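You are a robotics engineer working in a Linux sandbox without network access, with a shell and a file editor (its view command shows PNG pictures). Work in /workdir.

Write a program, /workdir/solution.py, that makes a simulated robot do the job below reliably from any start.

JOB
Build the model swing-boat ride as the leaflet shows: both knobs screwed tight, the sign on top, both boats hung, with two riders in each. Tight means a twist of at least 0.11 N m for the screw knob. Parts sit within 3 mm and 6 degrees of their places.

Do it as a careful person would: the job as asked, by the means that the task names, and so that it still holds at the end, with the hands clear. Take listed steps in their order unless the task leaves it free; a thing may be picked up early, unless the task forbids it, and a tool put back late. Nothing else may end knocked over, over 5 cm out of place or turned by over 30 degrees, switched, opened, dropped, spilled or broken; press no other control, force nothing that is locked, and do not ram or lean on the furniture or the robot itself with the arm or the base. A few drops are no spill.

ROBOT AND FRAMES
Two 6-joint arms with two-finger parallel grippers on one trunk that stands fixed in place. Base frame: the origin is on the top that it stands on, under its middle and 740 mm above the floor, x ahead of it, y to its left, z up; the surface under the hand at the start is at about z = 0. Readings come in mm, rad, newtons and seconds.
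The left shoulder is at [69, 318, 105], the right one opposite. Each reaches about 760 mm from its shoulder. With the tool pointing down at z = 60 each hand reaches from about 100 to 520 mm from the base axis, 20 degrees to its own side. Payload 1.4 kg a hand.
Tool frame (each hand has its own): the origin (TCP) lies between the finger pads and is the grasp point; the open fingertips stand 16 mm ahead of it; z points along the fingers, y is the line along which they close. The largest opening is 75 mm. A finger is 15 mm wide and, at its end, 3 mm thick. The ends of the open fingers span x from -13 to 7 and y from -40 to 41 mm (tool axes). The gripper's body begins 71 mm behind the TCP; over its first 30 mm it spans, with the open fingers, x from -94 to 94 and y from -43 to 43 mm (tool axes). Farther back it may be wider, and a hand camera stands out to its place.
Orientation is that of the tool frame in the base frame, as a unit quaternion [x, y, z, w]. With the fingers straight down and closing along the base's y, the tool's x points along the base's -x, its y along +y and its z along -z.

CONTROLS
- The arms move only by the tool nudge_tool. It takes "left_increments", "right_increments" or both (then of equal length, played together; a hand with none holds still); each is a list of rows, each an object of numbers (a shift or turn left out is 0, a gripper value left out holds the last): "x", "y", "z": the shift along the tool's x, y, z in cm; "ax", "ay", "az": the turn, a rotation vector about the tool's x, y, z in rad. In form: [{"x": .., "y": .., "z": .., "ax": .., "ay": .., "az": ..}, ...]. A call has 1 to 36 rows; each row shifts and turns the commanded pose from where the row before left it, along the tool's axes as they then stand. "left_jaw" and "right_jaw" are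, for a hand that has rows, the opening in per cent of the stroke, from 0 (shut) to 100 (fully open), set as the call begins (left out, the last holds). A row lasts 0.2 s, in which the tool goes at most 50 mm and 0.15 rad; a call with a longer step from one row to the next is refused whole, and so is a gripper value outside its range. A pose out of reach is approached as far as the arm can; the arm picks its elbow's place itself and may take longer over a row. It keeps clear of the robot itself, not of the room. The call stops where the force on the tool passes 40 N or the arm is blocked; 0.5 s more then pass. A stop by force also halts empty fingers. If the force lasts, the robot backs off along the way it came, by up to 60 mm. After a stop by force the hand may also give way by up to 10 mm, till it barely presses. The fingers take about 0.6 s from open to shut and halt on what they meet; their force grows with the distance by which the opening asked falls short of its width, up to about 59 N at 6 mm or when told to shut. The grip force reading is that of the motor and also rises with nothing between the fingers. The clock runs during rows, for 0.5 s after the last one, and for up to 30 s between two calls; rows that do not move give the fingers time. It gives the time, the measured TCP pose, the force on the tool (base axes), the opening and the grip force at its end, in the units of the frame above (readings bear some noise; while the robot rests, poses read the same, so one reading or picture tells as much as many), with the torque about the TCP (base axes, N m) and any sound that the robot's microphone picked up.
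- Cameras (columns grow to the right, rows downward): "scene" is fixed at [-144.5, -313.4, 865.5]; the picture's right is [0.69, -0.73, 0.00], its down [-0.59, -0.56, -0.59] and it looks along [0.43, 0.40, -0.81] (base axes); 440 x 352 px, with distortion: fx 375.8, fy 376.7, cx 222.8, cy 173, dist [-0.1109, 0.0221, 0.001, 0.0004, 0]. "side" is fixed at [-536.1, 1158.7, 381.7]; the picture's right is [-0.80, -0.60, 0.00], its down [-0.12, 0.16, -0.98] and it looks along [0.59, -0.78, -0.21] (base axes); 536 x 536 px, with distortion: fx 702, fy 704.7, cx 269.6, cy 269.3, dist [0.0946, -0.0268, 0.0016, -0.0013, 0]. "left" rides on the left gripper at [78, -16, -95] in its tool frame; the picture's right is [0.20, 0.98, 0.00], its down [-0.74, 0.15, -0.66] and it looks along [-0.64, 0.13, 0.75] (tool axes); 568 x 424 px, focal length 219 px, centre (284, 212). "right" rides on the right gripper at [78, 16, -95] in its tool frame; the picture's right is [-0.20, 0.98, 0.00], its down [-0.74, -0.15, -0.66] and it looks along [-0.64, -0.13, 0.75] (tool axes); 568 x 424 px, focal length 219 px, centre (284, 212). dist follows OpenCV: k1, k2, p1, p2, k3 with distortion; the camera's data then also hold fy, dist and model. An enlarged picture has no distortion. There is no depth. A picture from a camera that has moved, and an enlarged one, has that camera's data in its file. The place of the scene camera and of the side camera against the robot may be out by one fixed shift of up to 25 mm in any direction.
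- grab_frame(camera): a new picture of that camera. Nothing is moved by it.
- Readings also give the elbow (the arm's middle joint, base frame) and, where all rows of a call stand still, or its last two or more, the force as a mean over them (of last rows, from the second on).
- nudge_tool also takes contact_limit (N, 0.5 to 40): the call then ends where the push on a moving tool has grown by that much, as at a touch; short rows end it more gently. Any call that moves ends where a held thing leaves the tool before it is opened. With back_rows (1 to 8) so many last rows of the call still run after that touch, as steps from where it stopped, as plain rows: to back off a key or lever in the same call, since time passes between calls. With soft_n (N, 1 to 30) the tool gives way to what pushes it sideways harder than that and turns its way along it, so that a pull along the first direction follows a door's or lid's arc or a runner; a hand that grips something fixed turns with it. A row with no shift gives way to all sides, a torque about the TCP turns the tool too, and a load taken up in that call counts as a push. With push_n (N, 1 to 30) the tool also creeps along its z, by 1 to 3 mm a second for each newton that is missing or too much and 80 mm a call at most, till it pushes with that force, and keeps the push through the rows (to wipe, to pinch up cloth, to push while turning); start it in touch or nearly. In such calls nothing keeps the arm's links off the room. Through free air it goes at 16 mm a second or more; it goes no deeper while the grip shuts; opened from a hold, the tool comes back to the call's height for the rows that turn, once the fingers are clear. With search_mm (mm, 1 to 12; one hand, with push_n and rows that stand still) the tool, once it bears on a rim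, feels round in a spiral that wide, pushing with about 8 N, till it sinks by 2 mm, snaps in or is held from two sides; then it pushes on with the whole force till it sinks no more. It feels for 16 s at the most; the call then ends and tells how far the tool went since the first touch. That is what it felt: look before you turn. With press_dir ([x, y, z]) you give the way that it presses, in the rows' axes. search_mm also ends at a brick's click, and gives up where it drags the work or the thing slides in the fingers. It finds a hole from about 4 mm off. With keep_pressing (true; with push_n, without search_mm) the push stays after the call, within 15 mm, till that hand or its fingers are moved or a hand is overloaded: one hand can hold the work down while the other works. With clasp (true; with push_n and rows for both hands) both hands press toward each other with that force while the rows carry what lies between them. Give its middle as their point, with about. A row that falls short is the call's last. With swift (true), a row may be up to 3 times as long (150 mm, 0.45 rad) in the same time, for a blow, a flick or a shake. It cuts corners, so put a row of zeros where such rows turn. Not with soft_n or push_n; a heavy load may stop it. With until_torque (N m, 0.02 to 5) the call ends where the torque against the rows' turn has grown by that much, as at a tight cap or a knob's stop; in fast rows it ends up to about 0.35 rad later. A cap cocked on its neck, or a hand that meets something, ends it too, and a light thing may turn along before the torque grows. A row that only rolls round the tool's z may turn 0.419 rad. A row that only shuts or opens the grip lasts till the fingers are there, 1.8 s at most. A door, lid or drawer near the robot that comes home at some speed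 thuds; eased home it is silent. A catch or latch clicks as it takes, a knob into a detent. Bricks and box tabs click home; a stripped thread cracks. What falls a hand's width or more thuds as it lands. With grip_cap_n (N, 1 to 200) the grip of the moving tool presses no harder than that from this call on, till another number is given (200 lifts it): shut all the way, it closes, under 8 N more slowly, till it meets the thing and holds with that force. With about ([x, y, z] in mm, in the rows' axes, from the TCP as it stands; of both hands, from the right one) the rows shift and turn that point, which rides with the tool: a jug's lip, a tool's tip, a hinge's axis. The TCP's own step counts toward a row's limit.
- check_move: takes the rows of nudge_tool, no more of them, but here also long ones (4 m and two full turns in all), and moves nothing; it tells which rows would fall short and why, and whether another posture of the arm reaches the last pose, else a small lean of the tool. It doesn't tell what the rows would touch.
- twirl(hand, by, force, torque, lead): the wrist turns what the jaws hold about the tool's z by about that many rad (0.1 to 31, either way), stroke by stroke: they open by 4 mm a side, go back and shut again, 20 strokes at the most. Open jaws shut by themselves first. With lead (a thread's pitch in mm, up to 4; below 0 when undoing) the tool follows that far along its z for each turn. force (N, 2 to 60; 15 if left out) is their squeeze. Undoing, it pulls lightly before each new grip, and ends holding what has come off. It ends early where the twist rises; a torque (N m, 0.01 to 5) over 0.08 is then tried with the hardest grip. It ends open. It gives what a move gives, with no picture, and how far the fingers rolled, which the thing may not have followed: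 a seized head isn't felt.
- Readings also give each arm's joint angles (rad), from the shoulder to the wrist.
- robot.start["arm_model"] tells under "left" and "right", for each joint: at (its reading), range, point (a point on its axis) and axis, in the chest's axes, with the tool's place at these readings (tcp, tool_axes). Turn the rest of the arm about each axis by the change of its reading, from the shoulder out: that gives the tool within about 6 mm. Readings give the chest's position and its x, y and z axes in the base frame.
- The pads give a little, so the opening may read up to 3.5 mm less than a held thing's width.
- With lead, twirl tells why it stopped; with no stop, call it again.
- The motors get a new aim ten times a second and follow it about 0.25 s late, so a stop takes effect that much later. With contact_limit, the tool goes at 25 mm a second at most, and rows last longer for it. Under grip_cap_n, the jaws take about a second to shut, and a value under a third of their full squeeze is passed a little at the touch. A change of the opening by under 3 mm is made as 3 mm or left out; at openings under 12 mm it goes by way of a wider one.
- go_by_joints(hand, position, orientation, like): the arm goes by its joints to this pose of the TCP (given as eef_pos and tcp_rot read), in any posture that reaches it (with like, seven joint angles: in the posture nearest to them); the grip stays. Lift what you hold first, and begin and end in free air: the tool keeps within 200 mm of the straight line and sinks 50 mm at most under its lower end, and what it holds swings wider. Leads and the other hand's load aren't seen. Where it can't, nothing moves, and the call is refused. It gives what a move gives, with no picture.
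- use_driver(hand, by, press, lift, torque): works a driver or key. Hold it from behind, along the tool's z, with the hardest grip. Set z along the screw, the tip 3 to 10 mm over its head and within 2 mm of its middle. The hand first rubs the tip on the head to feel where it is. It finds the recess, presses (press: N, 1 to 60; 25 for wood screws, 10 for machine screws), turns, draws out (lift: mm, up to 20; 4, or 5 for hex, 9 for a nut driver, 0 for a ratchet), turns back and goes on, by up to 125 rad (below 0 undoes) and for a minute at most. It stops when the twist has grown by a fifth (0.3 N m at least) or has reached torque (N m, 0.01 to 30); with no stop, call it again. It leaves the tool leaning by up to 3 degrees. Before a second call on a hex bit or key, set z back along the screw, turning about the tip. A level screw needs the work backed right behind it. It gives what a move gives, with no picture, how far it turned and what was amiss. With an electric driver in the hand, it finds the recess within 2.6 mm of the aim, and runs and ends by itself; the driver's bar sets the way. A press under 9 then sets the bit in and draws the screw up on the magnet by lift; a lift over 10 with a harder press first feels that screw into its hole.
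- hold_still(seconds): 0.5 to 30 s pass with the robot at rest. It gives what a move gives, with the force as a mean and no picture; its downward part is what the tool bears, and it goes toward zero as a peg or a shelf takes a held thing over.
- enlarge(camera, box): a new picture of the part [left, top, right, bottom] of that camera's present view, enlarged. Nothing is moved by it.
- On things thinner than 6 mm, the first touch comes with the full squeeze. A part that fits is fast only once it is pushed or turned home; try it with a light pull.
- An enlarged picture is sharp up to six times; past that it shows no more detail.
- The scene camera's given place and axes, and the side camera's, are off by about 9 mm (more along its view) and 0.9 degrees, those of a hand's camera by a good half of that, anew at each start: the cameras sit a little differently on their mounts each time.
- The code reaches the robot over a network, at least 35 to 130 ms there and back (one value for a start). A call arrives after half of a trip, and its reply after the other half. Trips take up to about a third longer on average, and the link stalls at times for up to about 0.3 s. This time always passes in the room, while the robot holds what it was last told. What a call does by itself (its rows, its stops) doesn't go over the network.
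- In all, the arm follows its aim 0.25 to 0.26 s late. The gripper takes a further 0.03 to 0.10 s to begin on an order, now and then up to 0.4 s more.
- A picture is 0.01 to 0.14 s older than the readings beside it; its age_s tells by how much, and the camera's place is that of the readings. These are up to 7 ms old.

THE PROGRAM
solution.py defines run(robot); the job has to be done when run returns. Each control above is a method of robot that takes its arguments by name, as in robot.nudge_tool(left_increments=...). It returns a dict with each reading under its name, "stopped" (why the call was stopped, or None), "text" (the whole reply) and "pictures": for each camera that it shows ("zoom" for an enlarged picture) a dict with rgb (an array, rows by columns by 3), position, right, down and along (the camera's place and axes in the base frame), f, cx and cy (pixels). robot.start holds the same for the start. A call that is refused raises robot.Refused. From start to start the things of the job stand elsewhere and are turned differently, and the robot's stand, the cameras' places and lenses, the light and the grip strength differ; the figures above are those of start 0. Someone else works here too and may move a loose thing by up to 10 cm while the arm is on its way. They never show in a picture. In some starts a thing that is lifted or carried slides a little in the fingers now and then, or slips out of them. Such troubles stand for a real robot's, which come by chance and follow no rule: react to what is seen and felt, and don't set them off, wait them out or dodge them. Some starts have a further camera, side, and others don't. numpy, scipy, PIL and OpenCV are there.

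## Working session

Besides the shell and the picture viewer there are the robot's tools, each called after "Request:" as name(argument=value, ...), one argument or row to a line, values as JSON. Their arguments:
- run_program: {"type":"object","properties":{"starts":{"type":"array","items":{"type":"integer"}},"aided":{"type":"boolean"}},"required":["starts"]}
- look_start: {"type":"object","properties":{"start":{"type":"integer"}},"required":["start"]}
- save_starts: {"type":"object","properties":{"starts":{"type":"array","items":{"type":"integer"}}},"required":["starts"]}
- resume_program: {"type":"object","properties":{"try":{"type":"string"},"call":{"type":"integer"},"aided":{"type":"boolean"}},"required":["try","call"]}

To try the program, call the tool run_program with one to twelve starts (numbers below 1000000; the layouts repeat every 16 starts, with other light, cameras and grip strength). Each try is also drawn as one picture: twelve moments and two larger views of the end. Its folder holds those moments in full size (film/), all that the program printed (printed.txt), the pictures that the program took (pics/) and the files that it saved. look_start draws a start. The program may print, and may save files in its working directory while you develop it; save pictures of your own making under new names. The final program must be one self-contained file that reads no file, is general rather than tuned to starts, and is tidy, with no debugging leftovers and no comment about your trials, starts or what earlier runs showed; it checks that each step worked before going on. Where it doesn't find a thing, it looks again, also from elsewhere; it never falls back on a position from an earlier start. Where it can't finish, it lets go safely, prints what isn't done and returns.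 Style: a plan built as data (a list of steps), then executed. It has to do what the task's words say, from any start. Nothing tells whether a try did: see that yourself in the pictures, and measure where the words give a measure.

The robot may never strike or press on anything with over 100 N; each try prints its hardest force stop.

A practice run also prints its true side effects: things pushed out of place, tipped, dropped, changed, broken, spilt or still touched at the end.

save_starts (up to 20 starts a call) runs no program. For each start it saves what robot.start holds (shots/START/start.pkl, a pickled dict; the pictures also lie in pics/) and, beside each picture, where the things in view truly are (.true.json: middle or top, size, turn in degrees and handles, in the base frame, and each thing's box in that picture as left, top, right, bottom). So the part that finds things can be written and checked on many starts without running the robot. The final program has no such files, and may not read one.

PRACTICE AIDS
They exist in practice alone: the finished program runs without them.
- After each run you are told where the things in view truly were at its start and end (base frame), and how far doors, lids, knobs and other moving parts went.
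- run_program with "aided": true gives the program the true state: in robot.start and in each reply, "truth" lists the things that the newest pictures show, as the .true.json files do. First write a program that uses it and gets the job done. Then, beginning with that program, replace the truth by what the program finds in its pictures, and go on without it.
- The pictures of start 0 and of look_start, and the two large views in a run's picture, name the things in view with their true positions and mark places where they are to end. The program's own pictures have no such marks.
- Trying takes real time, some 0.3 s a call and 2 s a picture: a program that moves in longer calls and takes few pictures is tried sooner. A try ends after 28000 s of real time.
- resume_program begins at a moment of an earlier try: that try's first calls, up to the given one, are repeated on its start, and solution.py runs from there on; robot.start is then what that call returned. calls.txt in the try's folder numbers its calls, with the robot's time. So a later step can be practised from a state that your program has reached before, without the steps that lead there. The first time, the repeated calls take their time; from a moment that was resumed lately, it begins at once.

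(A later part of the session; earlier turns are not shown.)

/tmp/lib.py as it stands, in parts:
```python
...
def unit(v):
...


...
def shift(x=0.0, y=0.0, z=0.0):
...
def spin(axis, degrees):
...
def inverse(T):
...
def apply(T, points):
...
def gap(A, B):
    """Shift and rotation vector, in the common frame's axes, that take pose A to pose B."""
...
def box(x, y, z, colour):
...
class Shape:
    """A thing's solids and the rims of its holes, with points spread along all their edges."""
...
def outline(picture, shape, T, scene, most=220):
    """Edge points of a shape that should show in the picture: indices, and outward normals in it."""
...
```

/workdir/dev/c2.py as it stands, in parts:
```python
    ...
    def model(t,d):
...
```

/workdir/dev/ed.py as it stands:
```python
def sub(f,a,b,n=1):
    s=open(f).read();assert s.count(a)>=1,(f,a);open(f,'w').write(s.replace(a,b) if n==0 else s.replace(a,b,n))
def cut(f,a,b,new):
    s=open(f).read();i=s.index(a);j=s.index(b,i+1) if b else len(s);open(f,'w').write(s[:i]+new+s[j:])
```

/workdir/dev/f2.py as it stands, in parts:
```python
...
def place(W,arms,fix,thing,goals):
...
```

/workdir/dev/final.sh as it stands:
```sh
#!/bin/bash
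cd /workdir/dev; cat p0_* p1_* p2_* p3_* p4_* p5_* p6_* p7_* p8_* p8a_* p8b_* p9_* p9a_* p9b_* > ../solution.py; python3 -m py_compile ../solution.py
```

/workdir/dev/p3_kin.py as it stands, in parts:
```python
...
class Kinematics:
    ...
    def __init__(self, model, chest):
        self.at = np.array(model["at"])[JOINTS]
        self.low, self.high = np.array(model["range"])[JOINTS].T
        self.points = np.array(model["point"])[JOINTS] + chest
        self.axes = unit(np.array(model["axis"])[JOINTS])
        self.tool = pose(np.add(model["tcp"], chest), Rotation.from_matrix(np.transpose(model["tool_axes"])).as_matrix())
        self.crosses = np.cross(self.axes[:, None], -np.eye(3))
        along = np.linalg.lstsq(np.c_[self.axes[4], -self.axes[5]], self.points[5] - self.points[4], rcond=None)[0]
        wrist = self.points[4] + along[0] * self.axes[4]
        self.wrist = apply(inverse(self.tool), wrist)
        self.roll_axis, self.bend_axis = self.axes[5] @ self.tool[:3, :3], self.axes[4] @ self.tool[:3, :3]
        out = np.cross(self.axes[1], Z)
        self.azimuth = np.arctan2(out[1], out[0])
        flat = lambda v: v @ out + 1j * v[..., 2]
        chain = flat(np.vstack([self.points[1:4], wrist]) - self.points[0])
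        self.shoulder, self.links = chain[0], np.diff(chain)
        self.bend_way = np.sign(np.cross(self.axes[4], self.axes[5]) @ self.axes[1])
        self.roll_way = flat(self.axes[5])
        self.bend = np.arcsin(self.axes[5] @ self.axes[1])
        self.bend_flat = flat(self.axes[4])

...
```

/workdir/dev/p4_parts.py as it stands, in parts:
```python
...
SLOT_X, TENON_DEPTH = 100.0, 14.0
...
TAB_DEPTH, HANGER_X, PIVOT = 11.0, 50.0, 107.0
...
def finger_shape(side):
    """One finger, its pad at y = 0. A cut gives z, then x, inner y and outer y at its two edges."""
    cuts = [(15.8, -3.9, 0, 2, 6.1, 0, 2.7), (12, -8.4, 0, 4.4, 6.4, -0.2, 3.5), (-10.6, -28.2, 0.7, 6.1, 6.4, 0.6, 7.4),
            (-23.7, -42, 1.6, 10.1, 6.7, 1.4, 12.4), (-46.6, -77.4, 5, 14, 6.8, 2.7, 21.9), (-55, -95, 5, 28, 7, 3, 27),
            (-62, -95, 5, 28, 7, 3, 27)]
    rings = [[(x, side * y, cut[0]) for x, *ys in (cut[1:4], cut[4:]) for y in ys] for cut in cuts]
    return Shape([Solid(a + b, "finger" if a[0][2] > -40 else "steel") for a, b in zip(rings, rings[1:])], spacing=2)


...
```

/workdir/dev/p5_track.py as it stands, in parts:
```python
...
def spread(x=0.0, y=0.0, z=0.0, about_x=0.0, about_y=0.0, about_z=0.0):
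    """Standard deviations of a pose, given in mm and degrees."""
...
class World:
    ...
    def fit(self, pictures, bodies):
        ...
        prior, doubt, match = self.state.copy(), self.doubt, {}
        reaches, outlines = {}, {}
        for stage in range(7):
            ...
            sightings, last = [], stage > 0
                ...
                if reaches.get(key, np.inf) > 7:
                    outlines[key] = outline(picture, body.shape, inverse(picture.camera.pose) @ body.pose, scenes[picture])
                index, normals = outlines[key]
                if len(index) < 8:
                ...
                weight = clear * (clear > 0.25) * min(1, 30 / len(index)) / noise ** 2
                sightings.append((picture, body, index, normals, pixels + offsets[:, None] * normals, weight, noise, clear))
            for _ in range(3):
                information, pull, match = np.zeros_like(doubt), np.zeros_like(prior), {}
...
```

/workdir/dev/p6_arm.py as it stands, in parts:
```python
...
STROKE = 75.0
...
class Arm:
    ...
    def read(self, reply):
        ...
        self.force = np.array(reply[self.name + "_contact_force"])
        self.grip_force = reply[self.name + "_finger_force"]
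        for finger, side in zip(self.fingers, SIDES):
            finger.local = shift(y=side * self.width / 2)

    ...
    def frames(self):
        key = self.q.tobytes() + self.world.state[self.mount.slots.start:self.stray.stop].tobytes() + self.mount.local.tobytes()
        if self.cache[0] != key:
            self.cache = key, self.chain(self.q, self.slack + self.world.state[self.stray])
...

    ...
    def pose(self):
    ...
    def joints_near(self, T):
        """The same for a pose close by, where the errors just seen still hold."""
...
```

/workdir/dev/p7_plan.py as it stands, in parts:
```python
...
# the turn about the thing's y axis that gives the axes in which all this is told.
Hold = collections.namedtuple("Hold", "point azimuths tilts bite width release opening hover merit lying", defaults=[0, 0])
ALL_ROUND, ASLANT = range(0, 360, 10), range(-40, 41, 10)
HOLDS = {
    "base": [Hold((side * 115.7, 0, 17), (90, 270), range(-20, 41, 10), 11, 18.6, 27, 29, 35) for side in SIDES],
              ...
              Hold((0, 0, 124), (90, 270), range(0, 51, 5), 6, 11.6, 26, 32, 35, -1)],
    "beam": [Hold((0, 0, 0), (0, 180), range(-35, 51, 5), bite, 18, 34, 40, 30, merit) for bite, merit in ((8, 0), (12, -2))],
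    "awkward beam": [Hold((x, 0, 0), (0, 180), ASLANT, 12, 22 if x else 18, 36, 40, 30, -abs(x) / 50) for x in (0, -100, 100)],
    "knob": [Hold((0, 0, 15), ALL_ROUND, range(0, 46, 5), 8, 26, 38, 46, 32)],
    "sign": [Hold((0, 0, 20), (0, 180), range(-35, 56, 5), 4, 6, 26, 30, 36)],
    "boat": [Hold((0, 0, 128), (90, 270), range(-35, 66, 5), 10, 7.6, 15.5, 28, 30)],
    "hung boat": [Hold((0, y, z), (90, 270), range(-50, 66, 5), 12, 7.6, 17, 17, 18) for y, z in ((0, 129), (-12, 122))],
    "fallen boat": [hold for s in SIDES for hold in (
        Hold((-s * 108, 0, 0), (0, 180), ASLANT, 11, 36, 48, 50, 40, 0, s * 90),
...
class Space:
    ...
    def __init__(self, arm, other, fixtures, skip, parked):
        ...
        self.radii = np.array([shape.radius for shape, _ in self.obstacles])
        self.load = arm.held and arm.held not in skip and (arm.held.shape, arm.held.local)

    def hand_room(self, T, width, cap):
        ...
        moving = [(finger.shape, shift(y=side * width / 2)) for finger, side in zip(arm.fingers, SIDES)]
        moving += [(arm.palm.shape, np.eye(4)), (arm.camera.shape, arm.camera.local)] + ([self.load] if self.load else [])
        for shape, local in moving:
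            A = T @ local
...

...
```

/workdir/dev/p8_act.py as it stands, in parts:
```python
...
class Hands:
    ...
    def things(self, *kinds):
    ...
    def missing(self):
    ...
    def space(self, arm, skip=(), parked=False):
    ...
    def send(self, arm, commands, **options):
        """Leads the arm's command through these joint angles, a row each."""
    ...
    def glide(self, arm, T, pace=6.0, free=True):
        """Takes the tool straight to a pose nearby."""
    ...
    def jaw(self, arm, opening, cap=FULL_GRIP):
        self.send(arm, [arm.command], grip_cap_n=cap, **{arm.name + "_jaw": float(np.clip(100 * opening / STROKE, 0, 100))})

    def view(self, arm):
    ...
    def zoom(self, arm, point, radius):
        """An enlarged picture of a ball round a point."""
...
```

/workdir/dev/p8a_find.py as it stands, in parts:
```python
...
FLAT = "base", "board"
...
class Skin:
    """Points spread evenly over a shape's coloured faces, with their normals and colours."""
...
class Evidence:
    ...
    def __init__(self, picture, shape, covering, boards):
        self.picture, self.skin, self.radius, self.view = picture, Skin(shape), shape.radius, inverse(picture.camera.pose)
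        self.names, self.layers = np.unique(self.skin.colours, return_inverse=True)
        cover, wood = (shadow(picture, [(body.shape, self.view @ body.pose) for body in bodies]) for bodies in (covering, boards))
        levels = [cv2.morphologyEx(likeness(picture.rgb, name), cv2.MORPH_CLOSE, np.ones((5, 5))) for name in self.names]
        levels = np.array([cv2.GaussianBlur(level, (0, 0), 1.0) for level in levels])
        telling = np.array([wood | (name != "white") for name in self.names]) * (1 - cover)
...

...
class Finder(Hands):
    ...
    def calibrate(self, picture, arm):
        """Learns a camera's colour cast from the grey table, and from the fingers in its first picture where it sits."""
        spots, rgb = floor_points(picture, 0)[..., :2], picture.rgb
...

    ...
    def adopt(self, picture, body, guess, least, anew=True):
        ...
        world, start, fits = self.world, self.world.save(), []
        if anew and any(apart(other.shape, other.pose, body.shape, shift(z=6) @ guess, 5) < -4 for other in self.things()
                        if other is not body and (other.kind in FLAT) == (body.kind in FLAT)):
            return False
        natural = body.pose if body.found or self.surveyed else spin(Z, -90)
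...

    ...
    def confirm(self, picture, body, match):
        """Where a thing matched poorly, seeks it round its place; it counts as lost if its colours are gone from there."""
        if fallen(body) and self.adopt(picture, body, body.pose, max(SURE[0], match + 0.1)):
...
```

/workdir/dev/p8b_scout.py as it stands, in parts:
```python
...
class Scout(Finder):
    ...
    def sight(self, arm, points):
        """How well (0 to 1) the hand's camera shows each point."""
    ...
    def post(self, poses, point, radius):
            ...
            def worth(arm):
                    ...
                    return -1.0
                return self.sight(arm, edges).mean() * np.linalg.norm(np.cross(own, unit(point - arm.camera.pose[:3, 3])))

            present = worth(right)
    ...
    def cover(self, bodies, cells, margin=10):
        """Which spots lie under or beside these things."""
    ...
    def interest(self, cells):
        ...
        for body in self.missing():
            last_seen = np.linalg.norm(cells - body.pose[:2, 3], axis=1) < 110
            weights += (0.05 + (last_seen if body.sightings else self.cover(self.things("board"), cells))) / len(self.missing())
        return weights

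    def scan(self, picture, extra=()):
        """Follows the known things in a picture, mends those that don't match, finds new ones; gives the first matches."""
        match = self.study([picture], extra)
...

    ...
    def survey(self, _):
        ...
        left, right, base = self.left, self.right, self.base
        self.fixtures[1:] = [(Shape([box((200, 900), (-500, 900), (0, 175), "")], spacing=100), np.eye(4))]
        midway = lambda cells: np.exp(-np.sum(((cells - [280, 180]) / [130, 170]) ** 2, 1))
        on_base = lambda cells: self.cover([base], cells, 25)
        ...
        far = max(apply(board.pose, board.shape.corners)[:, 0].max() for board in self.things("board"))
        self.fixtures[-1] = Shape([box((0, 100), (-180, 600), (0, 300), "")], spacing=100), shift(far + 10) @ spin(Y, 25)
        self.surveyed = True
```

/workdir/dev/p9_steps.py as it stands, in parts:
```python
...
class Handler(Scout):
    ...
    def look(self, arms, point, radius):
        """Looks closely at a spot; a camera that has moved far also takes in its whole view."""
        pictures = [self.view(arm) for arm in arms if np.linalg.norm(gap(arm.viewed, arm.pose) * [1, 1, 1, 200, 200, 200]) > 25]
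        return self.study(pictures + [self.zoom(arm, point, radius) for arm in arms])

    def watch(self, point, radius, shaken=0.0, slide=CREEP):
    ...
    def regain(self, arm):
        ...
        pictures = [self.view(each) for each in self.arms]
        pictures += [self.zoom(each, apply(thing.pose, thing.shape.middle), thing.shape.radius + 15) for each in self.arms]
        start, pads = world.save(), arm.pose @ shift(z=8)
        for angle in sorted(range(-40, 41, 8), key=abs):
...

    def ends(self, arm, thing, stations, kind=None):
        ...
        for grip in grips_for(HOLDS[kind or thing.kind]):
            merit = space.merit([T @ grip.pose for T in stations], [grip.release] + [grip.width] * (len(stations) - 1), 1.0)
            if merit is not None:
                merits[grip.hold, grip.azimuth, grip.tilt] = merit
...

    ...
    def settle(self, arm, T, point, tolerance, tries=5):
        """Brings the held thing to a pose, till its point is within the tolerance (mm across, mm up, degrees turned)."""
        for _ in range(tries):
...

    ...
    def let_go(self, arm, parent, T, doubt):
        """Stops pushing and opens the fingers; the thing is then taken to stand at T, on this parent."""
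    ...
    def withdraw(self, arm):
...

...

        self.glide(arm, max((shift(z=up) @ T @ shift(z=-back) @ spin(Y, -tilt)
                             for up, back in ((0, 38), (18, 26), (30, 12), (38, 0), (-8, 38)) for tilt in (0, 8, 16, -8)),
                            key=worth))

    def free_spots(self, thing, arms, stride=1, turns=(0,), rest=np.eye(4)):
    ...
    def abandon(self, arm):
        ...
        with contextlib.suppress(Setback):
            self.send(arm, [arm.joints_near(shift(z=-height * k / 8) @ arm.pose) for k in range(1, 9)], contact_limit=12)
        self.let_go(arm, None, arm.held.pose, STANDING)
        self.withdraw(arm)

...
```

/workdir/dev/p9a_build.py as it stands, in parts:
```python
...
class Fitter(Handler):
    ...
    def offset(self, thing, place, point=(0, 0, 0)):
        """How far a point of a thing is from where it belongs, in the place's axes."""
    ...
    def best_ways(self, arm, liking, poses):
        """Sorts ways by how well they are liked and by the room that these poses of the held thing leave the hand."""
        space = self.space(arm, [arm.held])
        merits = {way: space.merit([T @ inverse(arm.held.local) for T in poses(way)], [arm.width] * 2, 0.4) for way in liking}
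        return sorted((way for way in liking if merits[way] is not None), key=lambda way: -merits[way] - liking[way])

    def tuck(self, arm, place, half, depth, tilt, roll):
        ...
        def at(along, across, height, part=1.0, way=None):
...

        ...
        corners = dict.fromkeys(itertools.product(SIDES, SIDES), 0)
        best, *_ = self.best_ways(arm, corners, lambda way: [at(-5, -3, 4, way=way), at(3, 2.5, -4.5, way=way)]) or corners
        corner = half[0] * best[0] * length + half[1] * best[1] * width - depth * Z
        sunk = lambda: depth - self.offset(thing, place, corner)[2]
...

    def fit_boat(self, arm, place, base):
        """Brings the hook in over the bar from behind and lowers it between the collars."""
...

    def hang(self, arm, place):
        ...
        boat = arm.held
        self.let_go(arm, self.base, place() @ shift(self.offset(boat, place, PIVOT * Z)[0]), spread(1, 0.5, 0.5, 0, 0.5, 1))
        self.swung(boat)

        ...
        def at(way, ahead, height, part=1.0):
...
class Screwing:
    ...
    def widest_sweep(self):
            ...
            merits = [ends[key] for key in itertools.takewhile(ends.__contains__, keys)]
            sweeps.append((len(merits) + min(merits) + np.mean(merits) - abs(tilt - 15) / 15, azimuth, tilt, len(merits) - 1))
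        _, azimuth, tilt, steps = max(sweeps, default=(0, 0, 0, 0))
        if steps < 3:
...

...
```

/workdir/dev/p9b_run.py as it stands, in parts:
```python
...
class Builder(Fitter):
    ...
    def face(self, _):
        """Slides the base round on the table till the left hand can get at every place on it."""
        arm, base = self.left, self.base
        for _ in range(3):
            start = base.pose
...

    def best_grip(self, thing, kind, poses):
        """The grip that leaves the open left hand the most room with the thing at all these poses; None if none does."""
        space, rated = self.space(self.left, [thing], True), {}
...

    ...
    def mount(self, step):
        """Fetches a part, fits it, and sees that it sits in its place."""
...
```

```bash
cd /workdir/dev; cat > /tmp/e.py <<'EOF'
from ed import *
sub('p3_kin.py','''        self.tool = pose(np.add(model["tcp"], chest), Rotation.from_matrix(np.transpose(model["tool_axes"])).as_matrix())
''','''        tool_axes = Rotation.from_matrix(np.transpose(model["tool_axes"])).as_matrix()
        self.tool = pose(np.add(model["tcp"], chest), tool_axes)
''')
cut('p4_parts.py','    cuts = [(15.8','    rings =','''    cuts = [(15.8, -3.9, 0, 2, 6.1, 0, 2.7), (12, -8.4, 0, 4.4, 6.4, -0.2, 3.5),
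            (-10.6, -28.2, 0.7, 6.1, 6.4, 0.6, 7.4), (-23.7, -42, 1.6, 10.1, 6.7, 1.4, 12.4),
            (-46.6, -77.4, 5, 14, 6.8, 2.7, 21.9), (-55, -95, 5, 28, 7, 3, 27), (-62, -95, 5, 28, 7, 3, 27)]
''')
sub('p5_track.py','''                    outlines[key] = outline(picture, body.shape, inverse(picture.camera.pose) @ body.pose, scenes[picture])
''','''                    seen = inverse(picture.camera.pose) @ body.pose
                    outlines[key] = outline(picture, body.shape, seen, scenes[picture])
''')
sub('p5_track.py','''                sightings.append((picture, body, index, normals, pixels + offsets[:, None] * normals, weight, noise, clear))
''','''                edges = pixels + offsets[:, None] * normals
                sightings.append((picture, body, index, normals, edges, weight, noise, clear))
''')
sub('p6_arm.py','''        key = self.q.tobytes() + self.world.state[self.mount.slots.start:self.stray.stop].tobytes() + self.mount.local.tobytes()
''','''        errors = self.world.state[self.mount.slots.start:self.stray.stop]
        key = self.q.tobytes() + errors.tobytes() + self.mount.local.tobytes()
''')
sub('p6_arm.py','''        self.grip_force = reply[self.name + "_finger_force"]
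''','')
sub('p7_plan.py','''Hold = collections.namedtuple("Hold", "point azimuths tilts bite width release opening hover merit lying", defaults=[0, 0])
''','''Hold = collections.namedtuple("Hold", "point azimuths tilts bite width release opening hover merit lying",
                              defaults=[0, 0])
''')
sub('p7_plan.py','''18, 34, 40, 30, merit) for bite, merit in ((8, 0), (12, -2))],''','''18, 34, 40, 30, merit)
             for bite, merit in ((8, 0), (12, -2))],''')
sub('p7_plan.py','''36, 40, 30, -abs(x) / 50) for x in (0, -100, 100)],''','''36, 40, 30, -abs(x) / 50)
                     for x in (0, -SLOT_X, SLOT_X)],''')
sub('p7_plan.py','''12, 7.6, 17, 17, 18) for y, z in ((0, 129), (-12, 122))],''','''12, 7.6, 17, 17, 18)
                  for y, z in ((0, 129), (-12, 122))],''')
sub('p7_plan.py','''(arm.camera.shape, arm.camera.local)] + ([self.load] if self.load else [])
        for shape, local in moving:''','''(arm.camera.shape, arm.camera.local)]
        for shape, local in moving + self.load:''')
sub('p7_plan.py','''        self.load = arm.held and arm.held not in skip and (arm.held.shape, arm.held.local)
''','''        self.load = [(arm.held.shape, arm.held.local)] if arm.held and arm.held not in skip else []
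''')
sub('p8_act.py','''        self.send(arm, [arm.command], grip_cap_n=cap, **{arm.name + "_jaw": float(np.clip(100 * opening / STROKE, 0, 100))})
''','''        per_cent = float(np.clip(100 * opening / STROKE, 0, 100))
        self.send(arm, [arm.command], grip_cap_n=cap, **{arm.name + "_jaw": per_cent})
''')
sub('p8a_find.py','''        self.picture, self.skin, self.radius, self.view = picture, Skin(shape), shape.radius, inverse(picture.camera.pose)
''','''        self.picture, self.view = picture, inverse(picture.camera.pose)
        self.skin, self.radius = Skin(shape), shape.radius
''')
sub('p8a_find.py','''for body in bodies]) for bodies in (covering, boards))''','''for body in bodies])
                       for bodies in (covering, boards))''')
sub('p8a_find.py','''np.ones((5, 5))) for name in self.names]''','''np.ones((5, 5)))
                  for name in self.names]''')
sub('p8a_find.py','''"""Learns a camera's colour cast from the grey table, and from the fingers in its first picture where it sits."""''','''"""Learns a camera's colour cast from the grey table, and where it sits from the fingers that it shows."""''')
sub('p8a_find.py','''shift(z=6) @ guess, 5) < -4 for other in self.things()
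                        if other is not body and (other.kind in FLAT) == (body.kind in FLAT)):''','''shift(z=6) @ guess, 5) < -4
                        for other in self.things()
                        if other is not body and (other.kind in FLAT) == (body.kind in FLAT)):''')
sub('p8a_find.py','''"""Where a thing matched poorly, seeks it round its place; it counts as lost if its colours are gone from there."""''','''"""Seeks a poorly matched thing round its place; it counts as lost if its colours are gone from there."""''')
sub('p8b_scout.py','''                return self.sight(arm, edges).mean() * np.linalg.norm(np.cross(own, unit(point - arm.camera.pose[:3, 3])))
''','''                crosswise = np.linalg.norm(np.cross(own, unit(point - arm.camera.pose[:3, 3])))
                return self.sight(arm, edges).mean() * crosswise
''')
sub('p8b_scout.py','''            last_seen = np.linalg.norm(cells - body.pose[:2, 3], axis=1) < 110
            weights += (0.05 + (last_seen if body.sightings else self.cover(self.things("board"), cells))) / len(self.missing())
''','''            last_seen = np.linalg.norm(cells - body.pose[:2, 3], axis=1) < 110
            likely = last_seen if body.sightings else self.cover(self.things("board"), cells)
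            weights += (0.05 + likely) / len(self.missing())
''')
sub('p8b_scout.py','''"""Follows the known things in a picture, mends those that don't match, finds new ones; gives the first matches."""''','''"""Follows the known things in a picture, mends poor matches, finds new things; gives the first matches."""''')
sub('p8b_scout.py','''        self.fixtures[-1] = Shape([box((0, 100), (-180, 600), (0, 300), "")], spacing=100), shift(far + 10) @ spin(Y, 25)
''','''        leaflet = Shape([box((0, 100), (-180, 600), (0, 300), "")], spacing=100)
        self.fixtures[-1] = leaflet, shift(far + 10) @ spin(Y, 25)
''')
sub('p8b_scout.py','''        self.fixtures[1:] = [(Shape([box((200, 900), (-500, 900), (0, 175), "")], spacing=100), np.eye(4))]
''','''        unseen = Shape([box((200, 900), (-500, 900), (0, 175), "")], spacing=100)
        self.fixtures[1:] = [(unseen, np.eye(4))]
''')
sub('p9_steps.py','''        pictures = [self.view(arm) for arm in arms if np.linalg.norm(gap(arm.viewed, arm.pose) * [1, 1, 1, 200, 200, 200]) > 25]
''','''        pictures = [self.view(arm) for arm in arms
                    if np.linalg.norm(gap(arm.viewed, arm.pose) * [1, 1, 1, 200, 200, 200]) > 25]
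''')
sub('p9_steps.py','''        pictures += [self.zoom(each, apply(thing.pose, thing.shape.middle), thing.shape.radius + 15) for each in self.arms]
''','''        middle = apply(thing.pose, thing.shape.middle)
        pictures += [self.zoom(each, middle, thing.shape.radius + 15) for each in self.arms]
''')
sub('p9_steps.py','''            merit = space.merit([T @ grip.pose for T in stations], [grip.release] + [grip.width] * (len(stations) - 1), 1.0)
''','''            widths = [grip.release] + [grip.width] * (len(stations) - 1)
            merit = space.merit([T @ grip.pose for T in stations], widths, 1.0)
''')
sub('p9_steps.py','''"""Brings the held thing to a pose, till its point is within the tolerance (mm across, mm up, degrees turned)."""''','''"""Brings the held thing to a pose, till its point is within the tolerance (mm across, mm up, degrees)."""''')
sub('p9_steps.py','''        self.glide(arm, max((shift(z=up) @ T @ shift(z=-back) @ spin(Y, -tilt)
                             for up, back in ((0, 38), (18, 26), (30, 12), (38, 0), (-8, 38)) for tilt in (0, 8, 16, -8)),
                            key=worth))
''','''        ends = [shift(z=up) @ T @ shift(z=-back) @ spin(Y, -tilt)
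                for up, back in ((0, 38), (18, 26), (30, 12), (38, 0), (-8, 38)) for tilt in (0, 8, 16, -8)]
        self.glide(arm, max(ends, key=worth))
''')
sub('p9_steps.py','''            self.send(arm, [arm.joints_near(shift(z=-height * k / 8) @ arm.pose) for k in range(1, 9)], contact_limit=12)
''','''            lowering = [arm.joints_near(shift(z=-height * k / 8) @ arm.pose) for k in range(1, 9)]
            self.send(arm, lowering, contact_limit=12)
''')
sub('p9a_build.py','''[arm.width] * 2, 0.4) for way in liking}''','''[arm.width] * 2, 0.4)
                  for way in liking}''')
sub('p9a_build.py','''        best, *_ = self.best_ways(arm, corners, lambda way: [at(-5, -3, 4, way=way), at(3, 2.5, -4.5, way=way)]) or corners
''','''        ways = self.best_ways(arm, corners, lambda way: [at(-5, -3, 4, way=way), at(3, 2.5, -4.5, way=way)])
        best, *_ = ways or corners
''')
sub('p9a_build.py','''        self.let_go(arm, self.base, place() @ shift(self.offset(boat, place, PIVOT * Z)[0]), spread(1, 0.5, 0.5, 0, 0.5, 1))
''','''        along = self.offset(boat, place, PIVOT * Z)[0]
        self.let_go(arm, self.base, place() @ shift(along), spread(1, 0.5, 0.5, 0, 0.5, 1))
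''')
sub('p9a_build.py','''            sweeps.append((len(merits) + min(merits) + np.mean(merits) - abs(tilt - 15) / 15, azimuth, tilt, len(merits) - 1))
''','''            worth = len(merits) + min(merits) + np.mean(merits) - abs(tilt - 15) / 15
            sweeps.append((worth, azimuth, tilt, len(merits) - 1))
''')
sub('p9a_build.py','def fit_boat(self, arm, place, base):','def fit_boat(self, arm, place, _):')
sub('p9b_run.py','''"""The grip that leaves the open left hand the most room with the thing at all these poses; None if none does."""''','''"""The grip that leaves the open left hand the most room with the thing at all these poses, if any."""''')
sub('p9b_run.py','''        arm, base = self.left, self.base
        for _ in range(3):''','''        base = self.base
        for _ in range(3):''')
EOF
PYTHONPATH=. python3 /tmp/e.py; grep -n "\.force\b" p[0-9]*_*.py; awk 'length>120{print FILENAME":"FNR": "$0}' p[0-9]*_*.py; tail -c 50 p9b_run.py | xxd | tail -1; grep -n "start\[" p[0-9]*_*.py
```

```text
p6_arm.py:48:        self.force = np.array(reply[self.name + "_contact_force"])
p6_arm.py:22:        self.kin = Kinematics(start["arm_model"][name], start["chest position"])
p6_arm.py:31:        lens = start["pictures"][name]bash: xxd: command not found
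```

```bash
cd /workdir/dev; cat > /tmp/e.py <<'EOF'
from ed import *
sub('p6_arm.py','''        self.force = np.array(reply[self.name + "_contact_force"])
''','')
EOF
PYTHONPATH=. python3 /tmp/e.py; OMP_NUM_THREADS=1 python3 j1.py 111 106; ./final.sh; cp ../solution.py /workdir/final_v1.py; tail -c 20 ../solution.py | od -c | tail -3
```

```text
111 280,-199,-88 271,360,-82 289,82,-108 (317, 25) (293, 48) ok R3 44 
106 326,-230,-90 329,331,-95 276,55,-117 (326, 22) (294, 48) ok R4 40 
0000000   h   e       r   i   d   e       i   s       b   u   i   l   t
0000020   .   "   )  \n
0000024
```

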